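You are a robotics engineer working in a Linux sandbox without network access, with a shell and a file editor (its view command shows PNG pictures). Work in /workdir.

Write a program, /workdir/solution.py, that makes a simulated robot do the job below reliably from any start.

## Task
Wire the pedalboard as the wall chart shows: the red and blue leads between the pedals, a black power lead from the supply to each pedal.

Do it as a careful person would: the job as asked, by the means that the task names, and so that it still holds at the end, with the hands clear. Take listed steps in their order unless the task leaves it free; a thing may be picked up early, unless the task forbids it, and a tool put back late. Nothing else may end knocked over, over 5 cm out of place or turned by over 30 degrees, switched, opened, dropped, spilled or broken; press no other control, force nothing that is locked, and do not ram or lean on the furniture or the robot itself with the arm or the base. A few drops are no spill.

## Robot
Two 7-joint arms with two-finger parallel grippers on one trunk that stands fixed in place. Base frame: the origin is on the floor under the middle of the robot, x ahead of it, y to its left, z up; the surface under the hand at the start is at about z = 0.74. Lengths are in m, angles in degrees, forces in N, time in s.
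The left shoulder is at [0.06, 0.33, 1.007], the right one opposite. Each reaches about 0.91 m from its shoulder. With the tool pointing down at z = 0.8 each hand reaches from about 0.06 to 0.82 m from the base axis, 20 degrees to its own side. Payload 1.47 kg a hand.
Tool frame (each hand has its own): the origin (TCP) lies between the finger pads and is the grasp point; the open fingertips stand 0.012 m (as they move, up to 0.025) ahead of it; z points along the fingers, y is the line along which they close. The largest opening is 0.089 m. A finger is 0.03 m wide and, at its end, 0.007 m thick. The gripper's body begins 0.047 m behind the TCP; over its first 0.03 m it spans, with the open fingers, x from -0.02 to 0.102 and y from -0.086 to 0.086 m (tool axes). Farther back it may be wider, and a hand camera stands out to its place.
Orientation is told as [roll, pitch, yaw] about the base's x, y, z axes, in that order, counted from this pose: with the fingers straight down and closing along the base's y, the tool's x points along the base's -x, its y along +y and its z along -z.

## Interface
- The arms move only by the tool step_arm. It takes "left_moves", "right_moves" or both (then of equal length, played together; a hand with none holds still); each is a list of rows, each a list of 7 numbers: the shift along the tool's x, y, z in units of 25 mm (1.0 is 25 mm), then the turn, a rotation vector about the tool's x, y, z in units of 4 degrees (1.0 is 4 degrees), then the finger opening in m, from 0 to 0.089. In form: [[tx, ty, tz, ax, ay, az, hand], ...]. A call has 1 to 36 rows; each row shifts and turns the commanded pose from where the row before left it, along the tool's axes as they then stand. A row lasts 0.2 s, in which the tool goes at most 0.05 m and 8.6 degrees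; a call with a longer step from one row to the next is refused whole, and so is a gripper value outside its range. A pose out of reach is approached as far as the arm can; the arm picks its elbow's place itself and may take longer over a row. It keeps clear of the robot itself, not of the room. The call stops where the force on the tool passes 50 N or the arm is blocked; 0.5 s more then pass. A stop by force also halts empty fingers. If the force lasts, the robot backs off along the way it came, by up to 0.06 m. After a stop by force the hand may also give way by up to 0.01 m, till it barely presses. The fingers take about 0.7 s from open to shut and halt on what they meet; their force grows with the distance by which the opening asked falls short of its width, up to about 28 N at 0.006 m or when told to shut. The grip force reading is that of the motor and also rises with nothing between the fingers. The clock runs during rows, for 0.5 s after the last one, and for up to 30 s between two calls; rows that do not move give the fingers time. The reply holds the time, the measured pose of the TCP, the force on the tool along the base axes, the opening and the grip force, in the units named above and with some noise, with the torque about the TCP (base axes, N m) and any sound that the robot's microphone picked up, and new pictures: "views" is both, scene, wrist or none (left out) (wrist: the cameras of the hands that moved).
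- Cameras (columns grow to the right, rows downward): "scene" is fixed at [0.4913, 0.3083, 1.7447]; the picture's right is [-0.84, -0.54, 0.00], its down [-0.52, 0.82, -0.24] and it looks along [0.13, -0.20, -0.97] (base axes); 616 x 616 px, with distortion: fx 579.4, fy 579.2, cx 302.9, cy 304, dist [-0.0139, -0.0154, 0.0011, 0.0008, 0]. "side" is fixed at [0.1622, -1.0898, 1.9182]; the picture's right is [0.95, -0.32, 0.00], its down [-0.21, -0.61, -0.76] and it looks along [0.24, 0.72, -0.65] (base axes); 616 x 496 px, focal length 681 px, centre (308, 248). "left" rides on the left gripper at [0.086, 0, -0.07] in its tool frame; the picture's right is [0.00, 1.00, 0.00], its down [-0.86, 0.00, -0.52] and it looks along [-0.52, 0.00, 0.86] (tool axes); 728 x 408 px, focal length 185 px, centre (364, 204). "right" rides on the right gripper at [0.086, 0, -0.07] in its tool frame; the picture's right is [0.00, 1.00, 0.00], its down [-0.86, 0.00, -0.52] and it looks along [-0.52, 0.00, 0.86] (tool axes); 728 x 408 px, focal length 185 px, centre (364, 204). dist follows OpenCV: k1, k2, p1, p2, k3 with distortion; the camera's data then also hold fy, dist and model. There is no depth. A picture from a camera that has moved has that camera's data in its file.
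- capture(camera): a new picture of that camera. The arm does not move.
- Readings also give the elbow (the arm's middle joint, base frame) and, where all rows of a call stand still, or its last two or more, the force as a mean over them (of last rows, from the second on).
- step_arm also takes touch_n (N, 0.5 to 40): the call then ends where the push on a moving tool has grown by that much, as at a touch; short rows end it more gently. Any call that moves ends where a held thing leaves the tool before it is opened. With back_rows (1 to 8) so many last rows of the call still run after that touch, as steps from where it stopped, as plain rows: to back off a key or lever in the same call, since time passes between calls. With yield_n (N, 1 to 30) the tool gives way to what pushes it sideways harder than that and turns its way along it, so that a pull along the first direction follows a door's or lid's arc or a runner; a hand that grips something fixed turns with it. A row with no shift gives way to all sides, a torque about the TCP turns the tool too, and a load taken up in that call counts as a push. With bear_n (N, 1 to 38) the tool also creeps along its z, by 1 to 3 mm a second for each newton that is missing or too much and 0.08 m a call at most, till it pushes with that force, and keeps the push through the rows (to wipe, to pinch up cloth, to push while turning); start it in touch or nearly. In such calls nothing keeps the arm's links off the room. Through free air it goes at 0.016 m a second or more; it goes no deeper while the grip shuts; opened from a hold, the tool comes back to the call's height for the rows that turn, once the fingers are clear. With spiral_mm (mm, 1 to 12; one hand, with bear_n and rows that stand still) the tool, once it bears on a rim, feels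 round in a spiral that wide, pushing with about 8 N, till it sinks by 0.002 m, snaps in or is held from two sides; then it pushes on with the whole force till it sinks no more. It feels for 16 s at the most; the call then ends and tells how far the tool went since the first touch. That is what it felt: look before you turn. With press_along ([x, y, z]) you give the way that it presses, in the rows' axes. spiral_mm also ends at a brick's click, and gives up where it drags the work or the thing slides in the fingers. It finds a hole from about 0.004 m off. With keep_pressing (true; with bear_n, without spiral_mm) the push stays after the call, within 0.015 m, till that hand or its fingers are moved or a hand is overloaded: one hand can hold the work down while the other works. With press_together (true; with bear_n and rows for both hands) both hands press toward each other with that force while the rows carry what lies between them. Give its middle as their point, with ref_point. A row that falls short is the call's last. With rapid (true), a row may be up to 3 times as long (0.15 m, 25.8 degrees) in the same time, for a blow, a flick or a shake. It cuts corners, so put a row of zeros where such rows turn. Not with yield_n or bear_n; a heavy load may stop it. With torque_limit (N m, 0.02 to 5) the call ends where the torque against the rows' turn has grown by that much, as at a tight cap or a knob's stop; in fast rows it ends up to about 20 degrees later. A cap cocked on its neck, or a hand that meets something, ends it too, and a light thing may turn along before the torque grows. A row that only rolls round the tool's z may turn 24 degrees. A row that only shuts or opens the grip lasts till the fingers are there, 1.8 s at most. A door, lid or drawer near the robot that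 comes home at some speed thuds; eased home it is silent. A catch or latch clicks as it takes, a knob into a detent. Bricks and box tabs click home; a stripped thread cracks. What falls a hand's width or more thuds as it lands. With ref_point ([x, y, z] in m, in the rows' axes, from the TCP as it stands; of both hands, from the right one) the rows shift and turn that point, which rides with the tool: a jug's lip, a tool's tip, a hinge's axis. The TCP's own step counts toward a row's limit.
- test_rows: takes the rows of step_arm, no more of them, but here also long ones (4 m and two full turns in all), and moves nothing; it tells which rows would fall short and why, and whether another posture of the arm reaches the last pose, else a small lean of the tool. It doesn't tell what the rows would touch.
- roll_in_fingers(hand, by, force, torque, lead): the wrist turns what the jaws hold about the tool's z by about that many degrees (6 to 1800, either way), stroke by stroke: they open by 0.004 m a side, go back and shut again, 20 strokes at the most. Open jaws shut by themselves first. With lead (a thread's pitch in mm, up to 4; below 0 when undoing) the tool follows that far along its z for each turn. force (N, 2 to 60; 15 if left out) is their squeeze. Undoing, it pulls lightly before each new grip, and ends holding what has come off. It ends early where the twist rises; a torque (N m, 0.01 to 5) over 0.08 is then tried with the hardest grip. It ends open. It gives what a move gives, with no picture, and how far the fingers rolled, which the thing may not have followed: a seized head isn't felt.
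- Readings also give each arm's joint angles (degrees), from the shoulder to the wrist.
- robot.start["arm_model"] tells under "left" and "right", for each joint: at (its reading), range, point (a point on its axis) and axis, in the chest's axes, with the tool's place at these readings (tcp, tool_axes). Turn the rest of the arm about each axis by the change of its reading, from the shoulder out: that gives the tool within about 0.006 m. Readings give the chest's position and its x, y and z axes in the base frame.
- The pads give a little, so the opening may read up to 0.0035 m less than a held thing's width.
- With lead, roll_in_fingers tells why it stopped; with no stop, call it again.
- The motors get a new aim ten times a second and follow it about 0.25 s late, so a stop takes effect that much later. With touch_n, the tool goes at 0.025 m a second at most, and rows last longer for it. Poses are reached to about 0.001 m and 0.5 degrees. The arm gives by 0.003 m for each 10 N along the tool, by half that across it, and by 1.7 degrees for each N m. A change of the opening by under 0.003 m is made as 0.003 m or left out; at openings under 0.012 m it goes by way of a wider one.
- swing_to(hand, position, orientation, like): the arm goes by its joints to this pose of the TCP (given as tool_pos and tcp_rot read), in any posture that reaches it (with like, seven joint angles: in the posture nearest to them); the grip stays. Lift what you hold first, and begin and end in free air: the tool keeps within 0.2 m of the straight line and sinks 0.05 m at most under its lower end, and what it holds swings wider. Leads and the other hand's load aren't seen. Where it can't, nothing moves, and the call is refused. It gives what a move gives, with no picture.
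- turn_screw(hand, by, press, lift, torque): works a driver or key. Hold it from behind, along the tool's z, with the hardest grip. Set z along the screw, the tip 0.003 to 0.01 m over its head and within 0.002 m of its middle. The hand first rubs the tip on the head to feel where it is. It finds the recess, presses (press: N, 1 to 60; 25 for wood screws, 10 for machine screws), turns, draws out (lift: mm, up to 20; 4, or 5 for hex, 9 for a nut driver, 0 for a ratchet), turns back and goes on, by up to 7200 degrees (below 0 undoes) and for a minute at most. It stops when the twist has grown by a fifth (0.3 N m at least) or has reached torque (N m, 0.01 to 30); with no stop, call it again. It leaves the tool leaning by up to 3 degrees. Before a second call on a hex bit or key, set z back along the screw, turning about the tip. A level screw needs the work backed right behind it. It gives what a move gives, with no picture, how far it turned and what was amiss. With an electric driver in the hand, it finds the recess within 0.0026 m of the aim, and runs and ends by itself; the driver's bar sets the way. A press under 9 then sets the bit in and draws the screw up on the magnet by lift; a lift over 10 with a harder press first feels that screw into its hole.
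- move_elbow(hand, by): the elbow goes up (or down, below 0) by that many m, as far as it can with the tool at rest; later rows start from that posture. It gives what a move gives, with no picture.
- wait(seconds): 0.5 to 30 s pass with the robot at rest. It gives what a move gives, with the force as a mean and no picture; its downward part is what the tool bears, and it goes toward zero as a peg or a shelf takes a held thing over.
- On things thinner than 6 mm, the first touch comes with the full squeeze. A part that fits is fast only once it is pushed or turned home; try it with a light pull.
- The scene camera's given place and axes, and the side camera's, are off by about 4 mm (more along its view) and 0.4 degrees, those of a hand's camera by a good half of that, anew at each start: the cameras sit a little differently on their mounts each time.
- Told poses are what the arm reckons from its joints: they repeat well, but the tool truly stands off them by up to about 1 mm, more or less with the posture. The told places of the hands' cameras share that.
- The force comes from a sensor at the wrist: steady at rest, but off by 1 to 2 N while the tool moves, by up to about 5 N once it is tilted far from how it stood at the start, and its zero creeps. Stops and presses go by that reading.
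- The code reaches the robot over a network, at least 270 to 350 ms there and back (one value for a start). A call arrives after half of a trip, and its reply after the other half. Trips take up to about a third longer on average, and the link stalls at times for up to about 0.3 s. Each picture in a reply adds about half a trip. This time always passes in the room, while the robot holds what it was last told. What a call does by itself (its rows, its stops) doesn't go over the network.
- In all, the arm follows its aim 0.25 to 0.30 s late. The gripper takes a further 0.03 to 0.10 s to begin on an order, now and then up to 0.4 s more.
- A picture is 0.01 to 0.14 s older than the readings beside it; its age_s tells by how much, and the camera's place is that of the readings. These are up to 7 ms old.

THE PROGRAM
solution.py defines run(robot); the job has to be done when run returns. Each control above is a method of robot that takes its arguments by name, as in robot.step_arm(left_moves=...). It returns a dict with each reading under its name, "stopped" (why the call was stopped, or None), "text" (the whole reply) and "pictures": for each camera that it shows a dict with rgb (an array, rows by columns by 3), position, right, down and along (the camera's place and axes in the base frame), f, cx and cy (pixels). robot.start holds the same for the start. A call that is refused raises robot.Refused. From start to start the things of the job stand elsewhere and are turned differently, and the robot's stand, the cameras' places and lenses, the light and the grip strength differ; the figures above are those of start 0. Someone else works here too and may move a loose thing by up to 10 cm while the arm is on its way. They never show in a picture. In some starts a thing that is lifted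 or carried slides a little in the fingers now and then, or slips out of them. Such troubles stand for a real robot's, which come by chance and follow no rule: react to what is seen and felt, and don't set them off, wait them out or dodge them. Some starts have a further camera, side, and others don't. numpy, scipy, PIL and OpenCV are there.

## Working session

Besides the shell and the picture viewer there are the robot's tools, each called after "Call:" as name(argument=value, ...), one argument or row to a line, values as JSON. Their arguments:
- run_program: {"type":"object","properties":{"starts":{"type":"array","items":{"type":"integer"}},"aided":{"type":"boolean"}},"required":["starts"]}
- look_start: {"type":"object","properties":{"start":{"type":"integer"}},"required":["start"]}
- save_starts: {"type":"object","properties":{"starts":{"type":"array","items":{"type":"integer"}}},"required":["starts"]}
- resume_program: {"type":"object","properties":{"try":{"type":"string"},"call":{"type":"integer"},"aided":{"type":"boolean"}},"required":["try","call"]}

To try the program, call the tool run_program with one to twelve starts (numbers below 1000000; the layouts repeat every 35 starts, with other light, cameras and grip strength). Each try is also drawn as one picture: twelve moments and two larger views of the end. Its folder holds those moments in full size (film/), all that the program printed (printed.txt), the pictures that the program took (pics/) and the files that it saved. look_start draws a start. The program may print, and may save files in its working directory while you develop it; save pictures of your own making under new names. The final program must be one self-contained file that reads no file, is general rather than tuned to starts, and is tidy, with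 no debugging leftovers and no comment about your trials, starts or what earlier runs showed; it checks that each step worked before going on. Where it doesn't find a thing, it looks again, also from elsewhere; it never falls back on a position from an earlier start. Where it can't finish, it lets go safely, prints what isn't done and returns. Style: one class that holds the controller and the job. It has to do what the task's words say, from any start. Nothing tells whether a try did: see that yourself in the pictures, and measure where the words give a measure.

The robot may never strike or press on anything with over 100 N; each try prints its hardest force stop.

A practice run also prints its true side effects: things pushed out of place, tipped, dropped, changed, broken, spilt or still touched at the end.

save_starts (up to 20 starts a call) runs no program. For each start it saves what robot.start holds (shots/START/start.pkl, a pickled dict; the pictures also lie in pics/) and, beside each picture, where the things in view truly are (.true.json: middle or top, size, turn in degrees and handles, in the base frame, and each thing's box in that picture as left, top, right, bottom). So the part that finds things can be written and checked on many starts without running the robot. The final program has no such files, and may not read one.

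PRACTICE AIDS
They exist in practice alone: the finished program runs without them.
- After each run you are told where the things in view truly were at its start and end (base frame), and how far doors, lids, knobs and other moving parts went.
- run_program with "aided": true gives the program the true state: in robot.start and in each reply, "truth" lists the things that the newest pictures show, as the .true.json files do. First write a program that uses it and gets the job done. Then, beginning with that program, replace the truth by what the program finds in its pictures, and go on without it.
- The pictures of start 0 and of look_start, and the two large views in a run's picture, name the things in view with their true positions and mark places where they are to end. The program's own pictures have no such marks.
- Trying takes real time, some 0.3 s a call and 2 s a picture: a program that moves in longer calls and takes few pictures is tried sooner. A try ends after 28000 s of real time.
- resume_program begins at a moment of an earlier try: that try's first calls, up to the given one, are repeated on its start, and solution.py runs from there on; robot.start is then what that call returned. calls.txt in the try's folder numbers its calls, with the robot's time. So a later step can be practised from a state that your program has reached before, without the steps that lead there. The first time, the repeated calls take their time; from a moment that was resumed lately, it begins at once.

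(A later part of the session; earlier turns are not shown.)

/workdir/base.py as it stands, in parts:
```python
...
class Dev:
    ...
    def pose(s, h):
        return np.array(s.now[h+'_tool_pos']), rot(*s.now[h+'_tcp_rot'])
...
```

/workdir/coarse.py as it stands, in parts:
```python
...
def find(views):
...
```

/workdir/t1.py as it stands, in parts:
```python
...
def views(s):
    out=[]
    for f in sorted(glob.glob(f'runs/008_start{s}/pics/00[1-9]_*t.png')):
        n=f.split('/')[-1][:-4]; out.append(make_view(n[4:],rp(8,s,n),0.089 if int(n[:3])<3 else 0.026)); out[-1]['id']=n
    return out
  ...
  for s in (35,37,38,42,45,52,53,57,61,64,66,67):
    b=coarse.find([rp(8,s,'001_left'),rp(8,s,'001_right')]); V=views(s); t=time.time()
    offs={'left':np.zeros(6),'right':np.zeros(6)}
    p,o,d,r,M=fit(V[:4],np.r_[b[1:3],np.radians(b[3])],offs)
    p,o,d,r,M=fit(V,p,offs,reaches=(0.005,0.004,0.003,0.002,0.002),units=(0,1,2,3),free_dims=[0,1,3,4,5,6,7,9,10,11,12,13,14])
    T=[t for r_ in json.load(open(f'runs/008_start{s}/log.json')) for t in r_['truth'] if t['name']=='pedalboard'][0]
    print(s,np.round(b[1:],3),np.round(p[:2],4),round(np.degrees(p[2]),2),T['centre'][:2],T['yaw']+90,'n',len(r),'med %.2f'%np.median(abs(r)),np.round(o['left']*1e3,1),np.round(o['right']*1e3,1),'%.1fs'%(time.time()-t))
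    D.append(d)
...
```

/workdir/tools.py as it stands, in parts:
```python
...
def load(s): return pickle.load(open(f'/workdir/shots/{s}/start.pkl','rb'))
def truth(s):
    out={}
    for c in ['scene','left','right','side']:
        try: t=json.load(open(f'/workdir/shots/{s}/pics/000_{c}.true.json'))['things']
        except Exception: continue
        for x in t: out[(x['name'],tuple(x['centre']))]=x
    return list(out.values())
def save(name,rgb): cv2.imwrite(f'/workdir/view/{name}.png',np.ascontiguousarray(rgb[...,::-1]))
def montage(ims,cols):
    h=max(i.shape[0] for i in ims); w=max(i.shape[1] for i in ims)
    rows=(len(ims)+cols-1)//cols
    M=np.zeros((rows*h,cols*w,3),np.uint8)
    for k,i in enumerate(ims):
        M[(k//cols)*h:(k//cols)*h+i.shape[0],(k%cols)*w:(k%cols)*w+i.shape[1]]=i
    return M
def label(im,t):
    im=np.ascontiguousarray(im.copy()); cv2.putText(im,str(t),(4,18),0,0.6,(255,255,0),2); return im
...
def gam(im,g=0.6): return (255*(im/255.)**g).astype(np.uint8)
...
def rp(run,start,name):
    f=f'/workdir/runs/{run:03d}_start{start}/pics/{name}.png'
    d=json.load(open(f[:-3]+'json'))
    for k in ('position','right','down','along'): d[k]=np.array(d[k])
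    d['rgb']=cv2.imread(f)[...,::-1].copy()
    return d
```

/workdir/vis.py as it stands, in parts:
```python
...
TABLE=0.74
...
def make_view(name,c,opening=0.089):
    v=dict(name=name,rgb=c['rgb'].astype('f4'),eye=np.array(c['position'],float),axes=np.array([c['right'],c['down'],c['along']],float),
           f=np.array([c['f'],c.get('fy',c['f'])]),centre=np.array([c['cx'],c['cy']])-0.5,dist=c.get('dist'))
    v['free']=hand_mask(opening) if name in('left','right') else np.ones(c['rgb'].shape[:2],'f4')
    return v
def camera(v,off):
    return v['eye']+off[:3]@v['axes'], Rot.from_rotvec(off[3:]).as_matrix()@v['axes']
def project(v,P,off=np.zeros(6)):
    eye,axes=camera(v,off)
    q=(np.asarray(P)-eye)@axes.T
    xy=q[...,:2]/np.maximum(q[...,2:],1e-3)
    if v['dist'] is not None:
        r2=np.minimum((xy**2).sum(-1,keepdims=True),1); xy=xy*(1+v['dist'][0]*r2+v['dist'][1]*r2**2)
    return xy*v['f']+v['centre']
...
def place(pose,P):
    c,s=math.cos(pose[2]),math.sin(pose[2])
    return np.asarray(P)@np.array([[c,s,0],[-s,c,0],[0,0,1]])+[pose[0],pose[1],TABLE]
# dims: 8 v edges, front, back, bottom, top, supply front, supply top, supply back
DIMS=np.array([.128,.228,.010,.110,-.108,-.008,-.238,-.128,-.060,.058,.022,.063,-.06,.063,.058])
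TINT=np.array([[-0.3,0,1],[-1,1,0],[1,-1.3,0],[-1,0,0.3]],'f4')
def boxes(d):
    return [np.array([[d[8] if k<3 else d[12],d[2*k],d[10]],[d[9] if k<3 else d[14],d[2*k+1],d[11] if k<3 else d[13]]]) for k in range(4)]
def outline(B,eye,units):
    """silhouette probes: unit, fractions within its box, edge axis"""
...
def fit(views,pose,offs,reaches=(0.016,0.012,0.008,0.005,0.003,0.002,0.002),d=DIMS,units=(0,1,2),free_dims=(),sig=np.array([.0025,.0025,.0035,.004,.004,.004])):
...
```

View /workdir/view/a.png

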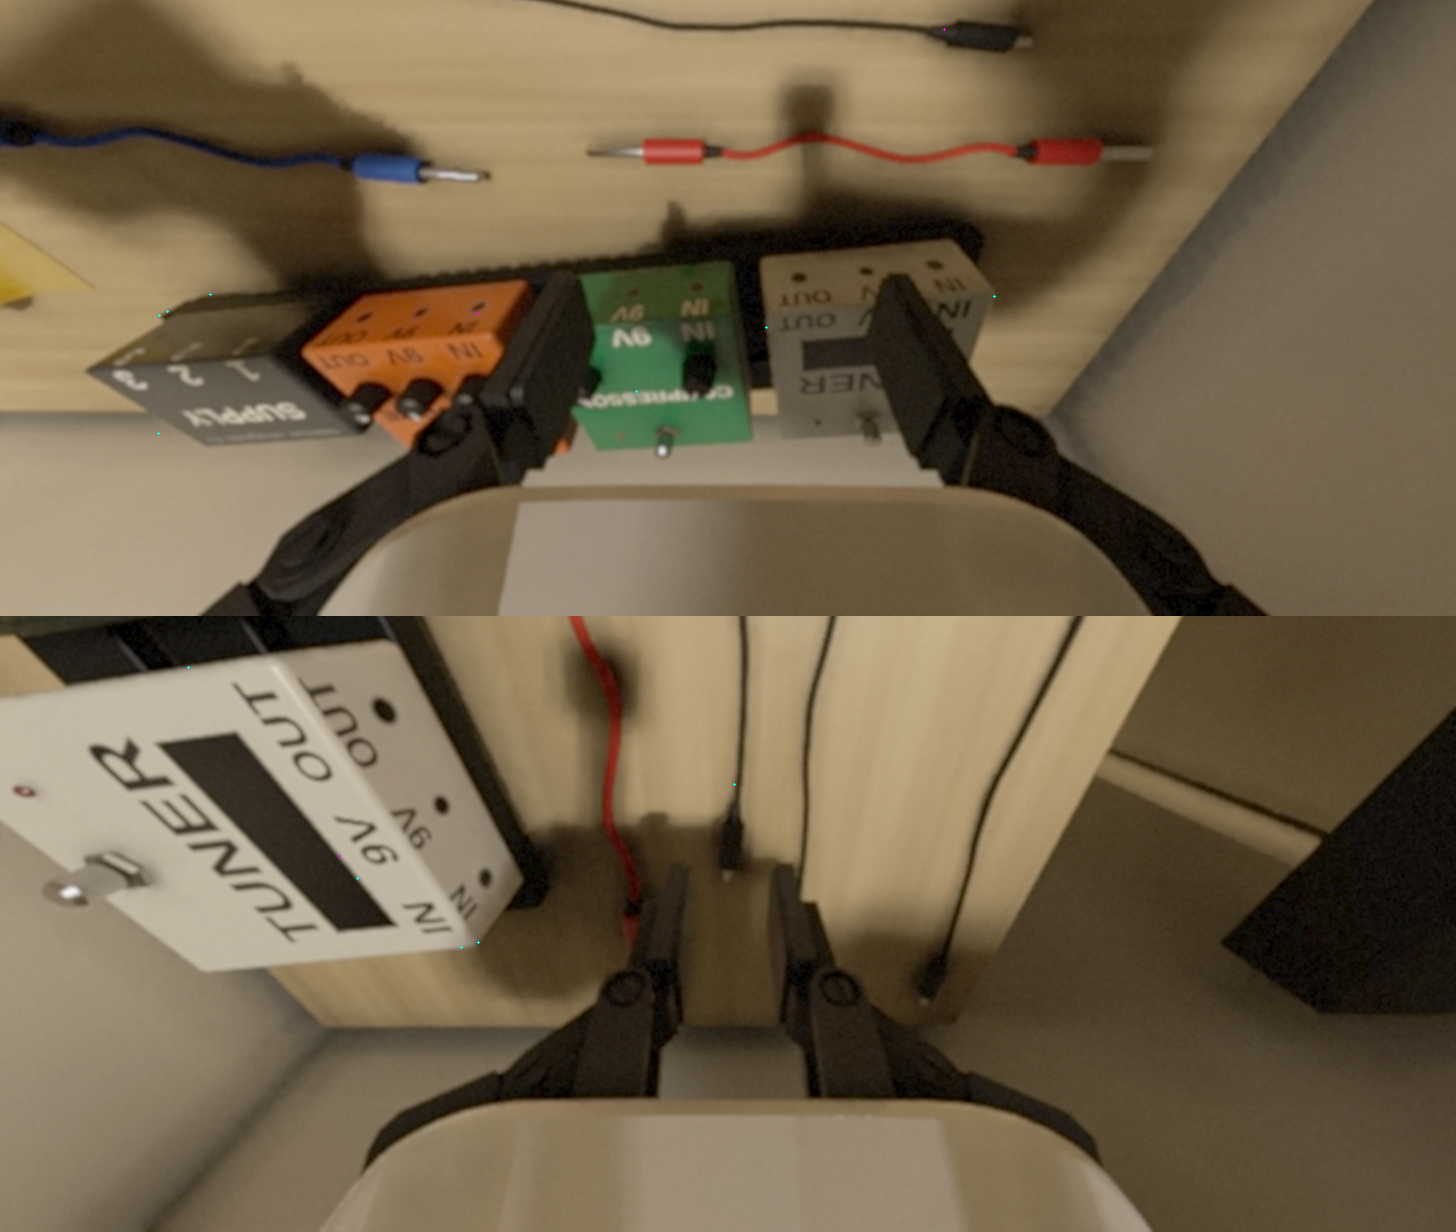

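```bash
cd /workdir; python - <<'E'
s=open('vis.py').read()
s=s.replace("DIMS=np.array([.128,.228,.010,.110,-.108,-.008,-.238,-.128,-.060,.058,.022,.063,-.06,.063,.058])","DIMS=np.array([.128,.228,.010,.110,-.108,-.008,-.2365,-.1285,-.060,.0545,.024,.062,-.06,.062,.0545])")
s+='''
def hues(v):
    f=np.log(cv2.GaussianBlur(v['rgb'],(0,0),1.0)+6)
    return f[...,0]-f[...,1],f[...,1]-f[...,2]
def search_board(views,offs):
    B=boxes(DIMS); maps=[]
    for v in views:
        rg,gb=hues(v)
        maps.append([cv2.GaussianBlur((np.clip(m,0,1)-0.4)*v['free'],(0,0),1.0) for m in ((-rg-0.15)/0.25,(rg-0.5)/0.3)])
    fr=[(a,b,1) for a in (0.03,0.2,0.5,0.97) for b in (0.04,0.5,0.96)]+[(0,b,0.1) for b in (0.04,0.5,0.96)]*2
    best=np.array([0.7,0.1,0]); 
    for span,step in (((0.3,0.36,0.6),(0.015,0.015,0.075)),((0.03,0.02,0.1),(0.003,0.003,0.015))):
        xs,ys,yaws=[b+np.arange(-s,s+1e-6,d) for b,s,d in zip(best,span,step)]
        grid=np.stack(np.meshgrid(xs,ys,[0.],indexing='ij'),-1).reshape(-1,1,3)
        S=np.zeros((len(yaws),len(grid)))
        for i,yaw in enumerate(yaws):
            for k in (1,2):
                P=grid+place((0,0,yaw),B[k][0]+fr*(B[k][1]-B[k][0]))
                for v,m in zip(views,maps):
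                    px=project(v,P,offs.get(v['name'],np.zeros(6))).astype('f4')
                    S[i]+=cv2.remap(m[k-1],px[...,0],px[...,1],cv2.INTER_LINEAR).mean(1)
        i,j=np.unravel_index(S.argmax(),S.shape); best=np.r_[grid[j,0,:2],yaws[i]]
    return best,S.max()
'''
open('vis.py','w').write(s)
s=open('t1.py').read()
s=s.replace("b=coarse.find([rp(8,s,'001_left'),rp(8,s,'001_right')]); V=views(s); t=time.time()","V=views(s); t=time.time(); b,sc=search_board(V[:2],{}); b0,sc0=search_board([make_view(n,rp(8,s,'000_'+n)) for n in ('left','right','scene')],{})")
s=s.replace("np.r_[b[1:3],np.radians(b[3])],offs)","b,offs,reaches=(0.008,0.005,0.003,0.002,0.002))").replace("np.round(b[1:],3)","np.round((b-p)*[1e3,1e3,57]),round(sc,2),np.round((b0-p)*[1e3,1e3,57]),round(sc0,2)")
open('t1.py','w').write(s)
E
python t1.py
```

```text
35 [ 0. -1. -5.] 0.98 [ 0. -4. -2.] 1.58 [0.7359 0.0899] 2.73 [0.727, 0.089] 3.0 n 320 med 0.23 [ 0.9 -0.7  1.1 -0.4  0.2 -0. ] [-0.9 -0.2 -1.1  0.9 -0.2 -0.3] 0.9s
37 [ 5. -2.  1.] 0.8 [-10.   1.  13.] 1.97 [0.6197 0.1716] -18.38 [0.6, 0.177] -3.0 n 182 med 0.50 [-0.1  0.5  1.3  0.1 -0.1  0.4] [ 0.1 -0.4 -1.  -0.6  0.  -0.4] 0.7s
38 [ 3. -1.  2.] 0.8 [ 9. -7. -4.] 1.53 [0.7745 0.1018] 3.83 [0.771, 0.1] 7.0 n 148 med 0.48 [-0.8  0.  -0.7  0.4  0.9 -0.5] [ 0.2  0.2 -1.2  0.  -0.1  0.1] 0.7s
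42 [-0. -1. -1.] 0.87 [-9.  2. 12.] 1.37 [0.7661 0.1201] -10.45 [0.739, 0.123] 3.0 n 147 med 0.45 [-0.1  0.2 -0.   0.2  0.5  0.5] [ 0.4  0.4  0.2  0.2 -1.  -0.7] 0.8s
45 [ 4. -2. -2.] 0.88 [ 7. -5. -2.] 1.46 [0.6957 0.1777] -5.66 [0.694, 0.172] -2.0 n 230 med 0.44 [ 0.6 -0.7 -2.1 -0.   0.1 -0.4] [ 0.5 -0.1  1.2  0.6  0.4  0.4] 0.8s
52 [ 3. -0.  1.] 0.86 [-0. -0.  5.] 1.13 [0.7481 0.1584] -8.89 [0.748, 0.163] -1.0 n 207 med 0.49 [ 0.6 -0.2 -1.4  0.3 -0.1  0.1] [-0.1 -0.3 -0.4 -0.5 -0.  -0.3] 0.8s
53 [6. 3. 3.] 0.89 [3. 0. 4.] 1.47 [0.7394 0.1638] -6.79 [0.738, 0.161] -1.0 n 228 med 0.55 [ 0.1  0.4 -0.9  0.4  0.  -0.4] [-0.5  0.1 -0.   0.4  0.2  0.4] 0.8s
57 [ 3. -3. -5.] 0.86 [ 6.  3. -1.] 1.61 [0.7146 0.1673] 5.03 [0.718, 0.166] 5.0 n 716 med 0.18 [ 0.8  0.7  0.   3.  -0.9 -1.3] [ 0.2  1.2 -1.   0.2  0.1  0.7] 0.8s
61 [ 1. -1.  1.] 0.9 [-8. -1.  3.] 1.64 [0.7624 0.1711] 3.55 [0.759, 0.17] 9.0 n 160 med 0.50 [ 0.4  0.2 -0.2  0.2  0.1  0.4] [-0.7  0.4 -0.1 -0.3  0.3 -0.5] 0.8s
64 [-1. -3. -1.] 0.85 [-16.   6.   8.] 1.64 [0.7613 0.1487] -7.99 [0.73, 0.152] 0.0 n 128 med 0.61 [-0.4  0.7  1.7  0.3  0.2  0.3] [-0.5  0.1 -1.4  0.3 -0.1 -0.4] 0.7s
66 [ 9. -2. -3.] 0.88 [ 6. -2. -2.] 1.65 [0.664  0.1357] 6.99 [0.668, 0.136] 7.0 n 573 med 0.16 [ 1.5 -2.7  0.2 -2.2 -0.2 -0.9] [-0.6  0.8 -1.4 -1.4  2.6  1.2] 0.8s
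67 [ 6. -0.  2.] 0.72 [-24.   6.   1.] 1.38 [0.8016 0.131 ] -8.67 [0.762, 0.134] -9.0 n 267 med 0.23 [-1.   0.1 -1.6 -0.6  1.4  1.2] [ 0.5  0.6  0.6  0.9 -0.4  0.8] 0.8s
[[ 127.6  228.7   10.   110.5 -107.8   -5.2 -237.7 -127.3  -60.    50.2   24.5   63.1  -60.2   61.4   54.5]
 [ 128.9  228.2   10.   108.9 -108.2   -6.6 -237.2 -128.2  -60.    53.3   24.5   62.4  -59.6   61.3   54. ]
 [ 127.8  228.7   10.   109.  -107.9   -8.1 -235.7 -128.7  -60.    54.4   23.4   62.4  -61.3   60.7   54.5]
 [ 128.   227.9   10.   110.6 -108.8   -8.3 -236.2 -128.2  -60.    53.6   24.2   61.7  -60.3   61.9   55.1]
 [ 127.2  227.9   10.   108.3 -106.9   -8.9 -237.7 -128.3  -60.    55.6   22.5   63.9  -63.1   62.2   54.2]
 [ 128.1  227.1   10.   109.7 -108.5   -6.4 -238.  -127.2  -60.    54.4   24.3   62.3  -59.2   60.5   53.4]
 [ 127.4  227.5   10.   108.7 -107.8   -6.3 -237.1 -128.3  -60.    54.1   23.9   60.5  -62.6   62.7   54.4]
 [ 126.7  229.6   10.   109.8 -108.5   -8.1 -235.7 -128.5  -60.    53.4   23.9   61.3  -59.4   61.2   54.5]
 [ 128.6  227.3   10.   111.8 -108.5   -7.  -236.8 -129.1  -60.    54.    24.    61.6  -60.5   61.4   54.5]
 [ 128.   227.7   10.   109.4 -108.1   -7.4 -236.5 -128.1  -60.    54.4   24.8   62.2  -61.    60.9   54.3]
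 [ 127.   228.5   10.   109.6 -108.2   -8.2 -234.9 -127.4  -60.    53.4   24.3   61.7  -59.5   62.3   54.5]
 [ 127.6  229.5   10.   108.1 -108.2   -8.8 -237.4 -129.7  -60.    54.5   24.7   61.5  -59.9   60.3   54.5]]
[ 127.7  228.1   10.   109.5 -108.2   -7.7 -237.  -128.2  -60.    54.1   24.2   62.   -60.3   61.3   54.5]
```

```bash
cd /workdir; python - <<'E'
s=open('vis.py').read()
s=s[:s.index('def search_board')]+'''def to_board(pose,p):
    c,s=math.cos(pose[2]),math.sin(pose[2]); return (p-[pose[0],pose[1],TABLE])@np.array([[c,-s,0],[s,c,0],[0,0,1]])
def search_board(views,offs):
    B=boxes(DIMS); maps=[]
    for v in views:
        rg,gb=hues(v)
        maps.append([cv2.GaussianBlur((np.clip(m,0,1)-0.3)*v['free'],(0,0),1.0) for m in ((-rg-0.15)/0.25,(rg-0.5)/0.3)])
    fr=np.array([(a,b,1) for a in (0.03,0.25,0.5,0.9) for b in (0.1,0.5,0.9)])
    best=np.array([0.7,0.1,0]); 
    for stage,(span,step) in enumerate((((0.3,0.36,0.6),(0.015,0.015,0.1)),((0.045,0.021,0.36),(0.003,0.003,0.02)))):
        xs,ys,yaws=[b+np.arange(-s,s+1e-6,d) for b,s,d in zip(best,span,step)]
        grid=np.stack(np.meshgrid(xs,ys,[0.],indexing='ij'),-1).reshape(-1,1,3)
        S=np.zeros((len(yaws),len(grid)))
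        for v,m in zip(views,maps):
            for k in (1,2):
                P=B[k][0]+fr*(B[k][1]-B[k][0]); sign=np.ones(len(P))/len(P)
                if stage:
                    e=to_board(best,v['eye']); _,f,a=outline(B,e,[k]); P=(B[k][0]+f*(B[k][1]-B[k][0]))[::2]; a=a[::2]
                    n=np.cross(np.eye(3)[a],P-e); n*=np.sign(((P-B[k].mean(0))*n).sum(1,keepdims=True))*0.004/np.linalg.norm(n,axis=1,keepdims=True)
                    sign=np.repeat([1,-1],len(P))/25; P=np.r_[P-n,P+n]
                for i,yaw in enumerate(yaws):
                    px=project(v,grid+place((0,0,yaw),P),offs.get(v['name'],np.zeros(6))).astype('f4')
                    S[i]+=cv2.remap(m[k-1],px[...,0],px[...,1],cv2.INTER_LINEAR)@sign
        i,j=np.unravel_index(S.argmax(),S.shape); best=np.r_[grid[j,0,:2],yaws[i]]
    return best,S.max()
'''
open('vis.py','w').write(s)
E
python t1.py
```

```text
35 [-1.  1. -2.] 1.12 [-1. -2. -2.] 2.61 [0.7245 0.09  ] 2.73 [0.727, 0.089] 3.0 n 739 med 0.17 [ 1.4  2.2  2.4  2.6 -0.6 -0.6] [-0.9 -1.3  0.6 -1.8  0.5  3.3] 1.2s
37 [-2.  1. -1.] 1.45 [-5. -2.  1.] 2.9 [0.5974 0.18  ] -3.17 [0.6, 0.177] -3.0 n 683 med 0.22 [-1.8 -0.5  0.9 -0.9  2.   0.5] [ 0.1 -0.5 -1.6  0.2 -0.5  1.2] 1.1s
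38 [-2. -2. -0.] 1.36 [ 1. -5. -0.] 2.48 [0.7682 0.1019] 7.24 [0.771, 0.1] 7.0 n 362 med 0.19 [-0.3 -0.9 -1.9  1.5  1.5 -1.9] [-1.4  0.4 -1.7  0.5 -0.  -2.6] 1.1s
42 [-4.  5. -1.] 1.53 [-1. -4.  0.] 2.54 [0.7375 0.1246] 3.35 [0.739, 0.123] 3.0 n 726 med 0.16 [-3.1  1.8 -1.3  0.   3.5  1.9] [-0.1  0.9  4.3  1.1 -1.6 -1.1] 1.1s
45 [-4.  3. -2.] 1.35 [-4.  3. -1.] 2.89 [0.6917 0.1751] -1.71 [0.694, 0.172] -2.0 n 636 med 0.22 [-0.8  0.8 -3.2 -0.9  2.7  0.3] [ 0.9 -0.   3.6 -1.7  2.2  1.2] 1.1s
52 [-4.  3. -1.] 1.28 [-4. -6. -1.] 2.0 [0.7459 0.1628] -1.05 [0.748, 0.163] -1.0 n 596 med 0.19 [ 0.9  0.3 -0.8  0.3  0.7  1.3] [ 0.   0.3  1.5 -1.9  2.2 -3.1] 1.0s
53 [-2.  1. -2.] 1.19 [-8.  1.  0.] 2.56 [0.7345 0.1647] -0.41 [0.738, 0.161] -1.0 n 771 med 0.19 [-0.4  0.2 -2.4 -0.8 -1.6  2.4] [-1.2 -0.2  3.9  0.   2.8 -1. ] 1.1s
57 [-6. -1. -2.] 1.5 [ 9. 11. -2.] 1.55 [0.7148 0.1672] 5.04 [0.718, 0.166] 5.0 n 726 med 0.19 [ 0.9  0.8 -0.1  2.8 -1.1 -1.6] [ 0.3  1.4 -1.1  0.2  1.1  1.1] 1.1s
61 [-3.  1. -2.] 1.46 [-9.  1. -1.] 3.02 [0.7566 0.1713] 8.59 [0.759, 0.17] 9.0 n 462 med 0.24 [ 0.1  1.6  0.9  0.5  2.1 -1. ] [-0.4  0.5  1.6  0.1  2.  -1.2] 1.1s
64 [-4.  0. -1.] 1.54 [-7.  3. -2.] 2.46 [0.728  0.1538] -0.08 [0.73, 0.152] 0.0 n 497 med 0.16 [ 0.1  0.5 -0.2  2.4  1.1 -1.8] [ 1.   1.2 -0.9  1.5  0.3 -0.5] 1.1s
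66 [-4. -3. -1.] 1.43 [-7. -3. -1.] 2.7 [0.6645 0.1357] 6.95 [0.668, 0.136] 7.0 n 603 med 0.16 [ 1.7 -2.6 -0.1 -1.8 -0.5 -0.7] [-0.6  1.2 -1.5 -1.4  2.5  1.1] 1.1s
67 [-0.  1. -0.] 1.57 [ 6.  1. -0.] 2.44 [0.7601 0.1384] -8.88 [0.762, 0.134] -9.0 n 668 med 0.19 [ 0.4  0.  -0.4  0.1  1.4 -2.8] [ 2.4  1.  -1.  -1.7  1.3  3.3] 1.1s
[[ 127.5  229.    10.   110.1 -108.5   -8.1 -235.6 -127.9  -60.    53.8   25.    62.5  -59.8   62.6   54.5]
 [ 126.5  227.7   10.   109.6 -108.1   -7.2 -236.4 -127.3  -60.    53.3   25.    62.5  -58.5   61.3   54. ]
 [ 127.   228.    10.   109.8 -108.8   -7.5 -235.7 -127.8  -60.    53.7   24.3   61.8  -58.1   61.1   54.5]
 [ 127.2  228.7   10.   109.5 -108.8   -8.1 -236.4 -129.2  -60.    54.3   24.    61.8  -59.6   62.4   54.8]
 [ 127.   229.6   10.   109.7 -108.3   -7.7 -235.7 -128.2  -60.    53.9   24.6   61.9  -57.9   61.5   54.5]
 [ 129.8  228.2   10.   109.9 -108.1   -7.8 -235.5 -128.4  -60.    53.6   24.3   61.8  -60.2   61.7   54.5]
 [ 126.9  228.2   10.   110.  -109.    -8.1 -235.8 -129.1  -60.    54.4   24.1   61.3  -60.1   62.7   54.6]
 [ 126.9  228.3   10.   109.9 -108.5   -8.  -235.9 -128.4  -60.    53.4   23.7   61.3  -59.5   61.    54.5]
 [ 127.8  228.7   10.   110.8 -107.7   -7.7 -235.4 -130.1  -60.    54.2   24.4   62.   -59.8   62.4   54.3]
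 [ 127.3  227.6   10.   110.  -108.3   -7.5 -236.3 -129.1  -60.    53.7   24.5   61.8  -59.1   61.4   53.8]
 [ 127.2  227.6   10.   109.9 -108.4   -8.1 -235.2 -127.7  -60.    53.8   24.    61.7  -59.3   62.4   54.5]
 [ 127.3  229.5   10.   111.8 -108.4   -7.7 -236.  -129.3  -60.    54.4   23.5   60.8  -58.6   61.6   54.7]]
[ 127.2  228.3   10.   109.9 -108.4   -7.8 -235.8 -128.4  -60.    53.8   24.3   61.8  -59.4   61.7   54.5]
```

```bash
cd /workdir; sed -i 's/^DIMS=.*/DIMS=np.array([.1278,.2282,.010,.110,-.1082,-.008,-.236,-.1285,-.060,.054,.0242,.062,-.06,.062,.054])/' vis.py; cat > t2.py <<'E'
from t1 import *
res=0.00025; vv=np.arange(0.26,-0.27,-res); zz=np.arange(0.07,-0.002,-res)
G=np.stack(np.broadcast_arrays(-0.06,vv[None],zz[:,None]),-1)
A=np.zeros((*G.shape[:2],3)); N=np.zeros(G.shape[:2])+1e-6; fits={}
for s in (35,37,38,42,45,52,53,57,61,64,66,67):
    V=views(s); b,sc=search_board(V[:2],{}); offs={'left':np.zeros(6),'right':np.zeros(6)}
    p,o,d,r,M=fit(V,b,offs,reaches=(0.008,0.005,0.004,0.003,0.002,0.002),units=(0,1,2,3)); fits[s]=(p,o)
    for v in V:
        e=to_board(p,v['eye'])
        if e[0]>-0.11: continue
        W=place(p,G); px=project(v,W,o[v['name']]).astype('f4'); dep=(W-v['eye'])@v['axes'][2]
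        ray=e-G; dist=np.linalg.norm(ray,axis=-1)
        w=cv2.remap(v['free'],px[...,0],px[...,1],cv2.INTER_LINEAR)*(dep>0.05)*(-ray[...,0]/dist)**2/dist**4
        im=cv2.remap(np.log(v['rgb']+5),px[...,0],px[...,1],cv2.INTER_CUBIC)
        A+=im*w[...,None]; N+=w
pickle.dump(fits,open('fits8.pkl','wb'))
L=A/N[...,None]; im=gam(np.clip(np.exp(L)*1.5,0,255))
g=cv2.GaussianBlur(L.mean(2),(0,0),8)-cv2.GaussianBlur(L.mean(2),(0,0),20)
for v0 in (.211,.178,.145,.093,.06,.027,-.025,-.058,-.091,-.149,-.183,-.217):
    j=int((0.26-v0)/res); i=int((0.07-0.041)/res); w=g[i-16:i+17,j-16:j+17]; a,b=np.unravel_index(w.argmin(),w.shape)
    print(v0,'%.4f %.4f'%(vv[j-16+b],zz[i-16+a]),'%.2f'%w.min())
save('a',np.vstack([im[:,:1060],im[:,1060:2120]]))
E
python t2.py
```

```text
0.211 0.2118 0.0417 -0.89
0.178 0.1788 0.0420 -0.78
0.145 0.1453 0.0417 -0.94
0.093 0.0933 0.0417 -0.43
0.06 0.0600 0.0420 -0.38
0.027 0.0268 0.0420 -0.46
-0.025 -0.0252 0.0417 -0.49
-0.058 -0.0580 0.0417 -0.41
-0.091 -0.0907 0.0420 -0.48
-0.149 -0.1477 0.0420 -0.13
-0.183 -0.1820 0.0422 -0.13
-0.217 -0.2165 0.0420 -0.11
```

View /workdir/view/a.png

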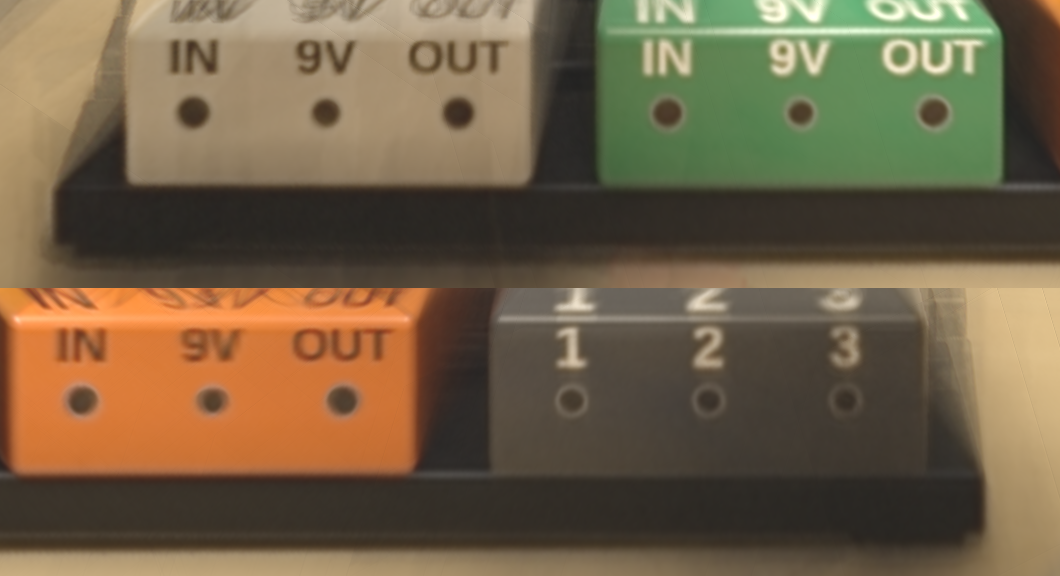

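```bash
cd /workdir; cat > plugs.py <<'E'
from vis import *
RES=0.0015
def board_mask(v,pose,off):
    m=v['free'].copy()
    for lo,hi in (((-0.062,-0.25,0),(0.062,0.247,0.025)),((-0.061,-0.238,0.02),(0.056,0.23,0.064))):
        c=np.array([[x,y,z] for x in (lo[0],hi[0]) for y in np.linspace(lo[1],hi[1],9) for z in (lo[2],hi[2])])
        W=place(pose,c); eye,axes=camera(v,off); W=W[(W-eye)@axes[2]>0.015]
        if len(W)>2: cv2.fillConvexPoly(m,cv2.convexHull(project(v,W,off).astype(np.int32)),0)
    return m
def table_maps(v,off,pose,lo,hi):
    xs,ys=np.arange(lo[0],hi[0],RES),np.arange(lo[1],hi[1],RES)
    P=np.stack(np.meshgrid(xs,ys,[TABLE+0.006],indexing='ij'),-1)[:,:,0]
    px=project(v,P,off).astype('f4')
    get=lambda im: cv2.remap(im,px[...,0],px[...,1],cv2.INTER_LINEAR)
    rgb=get(cv2.GaussianBlur(v['rgb'],(0,0),0.6))+5
    ray=P-v['eye']; steep=-ray[...,2]/np.linalg.norm(ray,axis=-1)
    seen=(get(board_mask(v,pose,off))>0.99)*np.clip((steep-0.4)/0.3,0,1)
    L=np.log(rgb); rg=L[...,0]-L[...,1]; br=L[...,2]-L[...,0]
    red=np.clip((rg-0.5)/0.4,0,1); blue=np.clip((br+0.0)/0.35,0,1)
    bright=rgb[...,0]
    back=cv2.morphologyEx(cv2.GaussianBlur(bright,(0,0),1.0),cv2.MORPH_CLOSE,cv2.getStructuringElement(cv2.MORPH_ELLIPSE,(19,19)))
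    dark=np.clip((1-bright/back-0.15)/0.45,0,1)
    return dict(red=red,blue=blue,black=dark*(1-red)*(1-blue)),seen.astype('f4'),rgb
def fused(views,offs,pose,lo,hi):
    T=[table_maps(v,offs[v['name']],pose,lo,hi) for v in views]
    w=np.array([t[1] for t in T])
    return {c:((np.array([t[0][c] for t in T])*w).sum(0)/np.maximum(w.sum(0),0.3)).astype('f4') for c in T[0][0]},w.max(0),T
E
cat > t3.py <<'E'
from t1 import *; from plugs import *
fits=pickle.load(open('fits8.pkl','rb')); ims=[]
for s in (35,37,42,52,57,66):
    V=views(s); p,o=fits[s]
    M,w,T=fused(V[:2],o,p,(p[0]-0.40,-0.3),(p[0]-0.02,0.54))
    im=np.dstack([M['red']+M['black'],M['black'],M['blue']+M['black']]).clip(0,1)*255
    ims+=[label(gam(T[0][2].clip(0,255))[::-1,::-1],s),im.astype('u1')[::-1,::-1]]
save('a',montage(ims,2))
E
python t3.py
```

```text
(no output)
```

View /workdir/view/a.png

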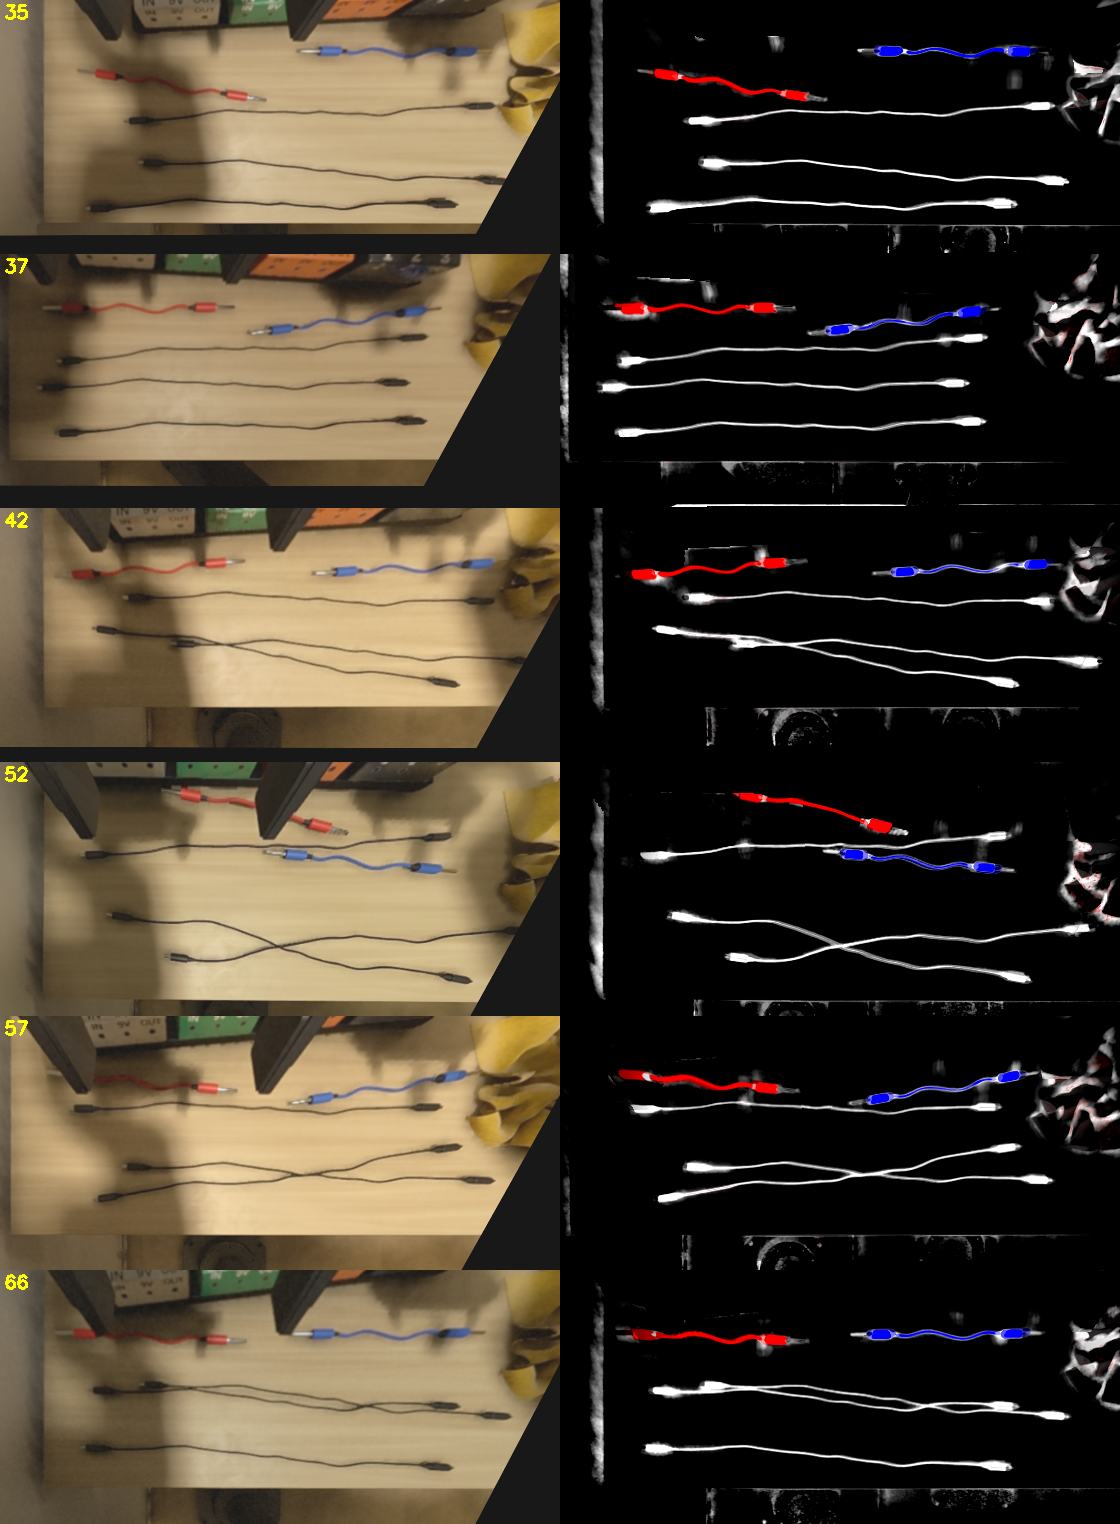

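```bash
cd /workdir; cat > t4.py <<'E'
from t1 import *
B={}
for s in range(35):
    P=load(s)['pictures']; V=[make_view(n,c) for n,c in P.items()]
    b,sc=search_board(V,{}); p,o,d,r,M=fit(V,b,{n:np.zeros(6) for n in P},reaches=(0.008,0.005,0.004,0.003),units=(0,1,2,3)); B[s]=p
    T=truth(s); t=[t for t in T if t['name']=='pedalboard']; out=''
    for nm in ('red patch plug','blue patch plug'):
        q=sorted([to_board(p,np.array(x['centre'])) for x in T if x['name']==nm],key=lambda q:-q[1])
        out+=' | '+' '.join('%4d,%4d'%(-1e3*(a[0]+.06),1e3*a[1]) for a in q)
    print('%2d %.2f'%(s,sc),'%.3f %.3f %5.1f'%(p[0],p[1],np.degrees(p[2])),out,np.round((t[0]['centre'][:2]-p[:2])*1e3) if t else '')
pickle.dump(B,open('boards2.pkl','wb'))
E
python t4.py
```

```text
 0 3.21 0.725 0.092   2.8  |   57, 302  101,  90 |   39, -29   50,-245 
 1 3.81 0.673 0.152   1.4  |   36, 276   53,  61 |   46, -99   51,-315 [ 1. -1.]
 2 3.75 0.598 0.175  -3.6  |   57, 256   44,  40 |   72, -52   30,-264 [2. 2.]
 3 2.74 0.769 0.100   7.4  |   34, 296   62,  81 |   68, -46  117,-256 
 4 3.83 0.668 0.082  -2.9  |   99, 338   71, 123 |   57, -49   50,-265 [ 4. -3.]
 5 3.25 0.718 0.173  -0.1  |   60, 241   74,  25 |   67, -91   74,-307 [ 3. -2.]
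 6 3.43 0.738 0.150  -3.4  |   67, 218   71,   1 |   49,-103   33,-318 [ 4. -5.]
 7 3.60 0.732 0.125   2.2  |   44, 300   34,  84 |   55, -87   51,-302 [ 7. -2.]
 8 3.72 0.596 0.136  -0.0  |   60, 292   39,  77 |   68, -59   67,-275 
 9 2.98 0.733 0.113   4.0  |   44, 292   59,  77 |   98,  37   80,-178 
10 3.56 0.692 0.171  -1.9  |   47, 320   56, 103 |   55,  15   35,-199 
11 2.65 0.709 0.119  -6.5  |  109, 235   93,  20 |   59, -66   35,-281 
12 3.40 0.734 0.138   5.1  |   82, 258  101,  43 |   90, -95   62,-310 
13 4.19 0.657 0.143   0.2  |   36, 309   82,  98 |   30, -64   71,-276 
14 3.86 0.719 0.093   4.9  |   51, 293   42,  77 |   48, -12   91,-224 
15 4.47 0.703 0.159   5.6  |   35, 237   72,  23 |   94, -93  110,-309 [ 3. -0.]
16 3.11 0.736 0.144  -2.1  |  104, 241   96,  25 |   77, -70   90,-286 
17 4.08 0.740 0.166  -1.5  |    6,  96   49,-115 |   91, -61  105,-276 
18 3.67 0.733 0.161  -1.1  |   41, 214   34,  -1 |  132,  -8   16,-190 
19 3.85 0.625 0.099  -4.2  |  120, 296  106,  80 |   97, -34   68,-248 
20 3.16 0.651 0.102  -1.9  |   37, 269   36,  53 |   68, -74   44,-289 [ 4. -1.]
21 3.55 0.725 0.124   2.7  |   48, 307   38,  91 |   66, -19  106,-231 
22 3.50 0.716 0.169   5.1  |   24, 273   64,  61 |   94, -83   78,-298 [ 2. -3.]
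23 3.21 0.710 0.166   2.4  |   73, 236   64,  20 |  104,-123   82,-338 [ 3. -5.]
24 3.16 0.754 0.175   4.5  |   51, 256   81,  42 |   69, -70   79,-286 
25 3.45 0.722 0.104  -3.3  |   99, 272   54,  60 |   45, -44   47,-259 
26 3.70 0.752 0.168   8.0  |   29, 252   80,  42 |   79,-105  107,-319 
27 2.94 0.716 0.182   0.8  |   41, 156   36, -59 |  103, -60   75,-275 
28 3.14 0.716 0.157  -0.1  |   46, 225   53,   9 |   96, -40   83,-255 [ 3. -5.]
29 2.56 0.724 0.153  -0.5  |   49, 218   70,   4 |   99,-131   10,-327 
30 3.30 0.695 0.151   2.4  |   49, 299   57,  83 |   47, -13   62,-229 [2. 5.]
31 3.93 0.666 0.139   6.9  |   23, 294   58,  80 |   65, -55   89,-269 
32 3.25 0.756 0.139  -9.6  |  102, 224   87,   8 |   50,-119  -19,-324 [ 6. -5.]
33 3.68 0.703 0.136   6.3  |   46, 247   77,  33 |   83, -84   65,-299 
34 2.83 0.708 0.179  -0.1  |   46, 208   41,  -7 |   86, -53   72,-269 [ 4. -2.]
```

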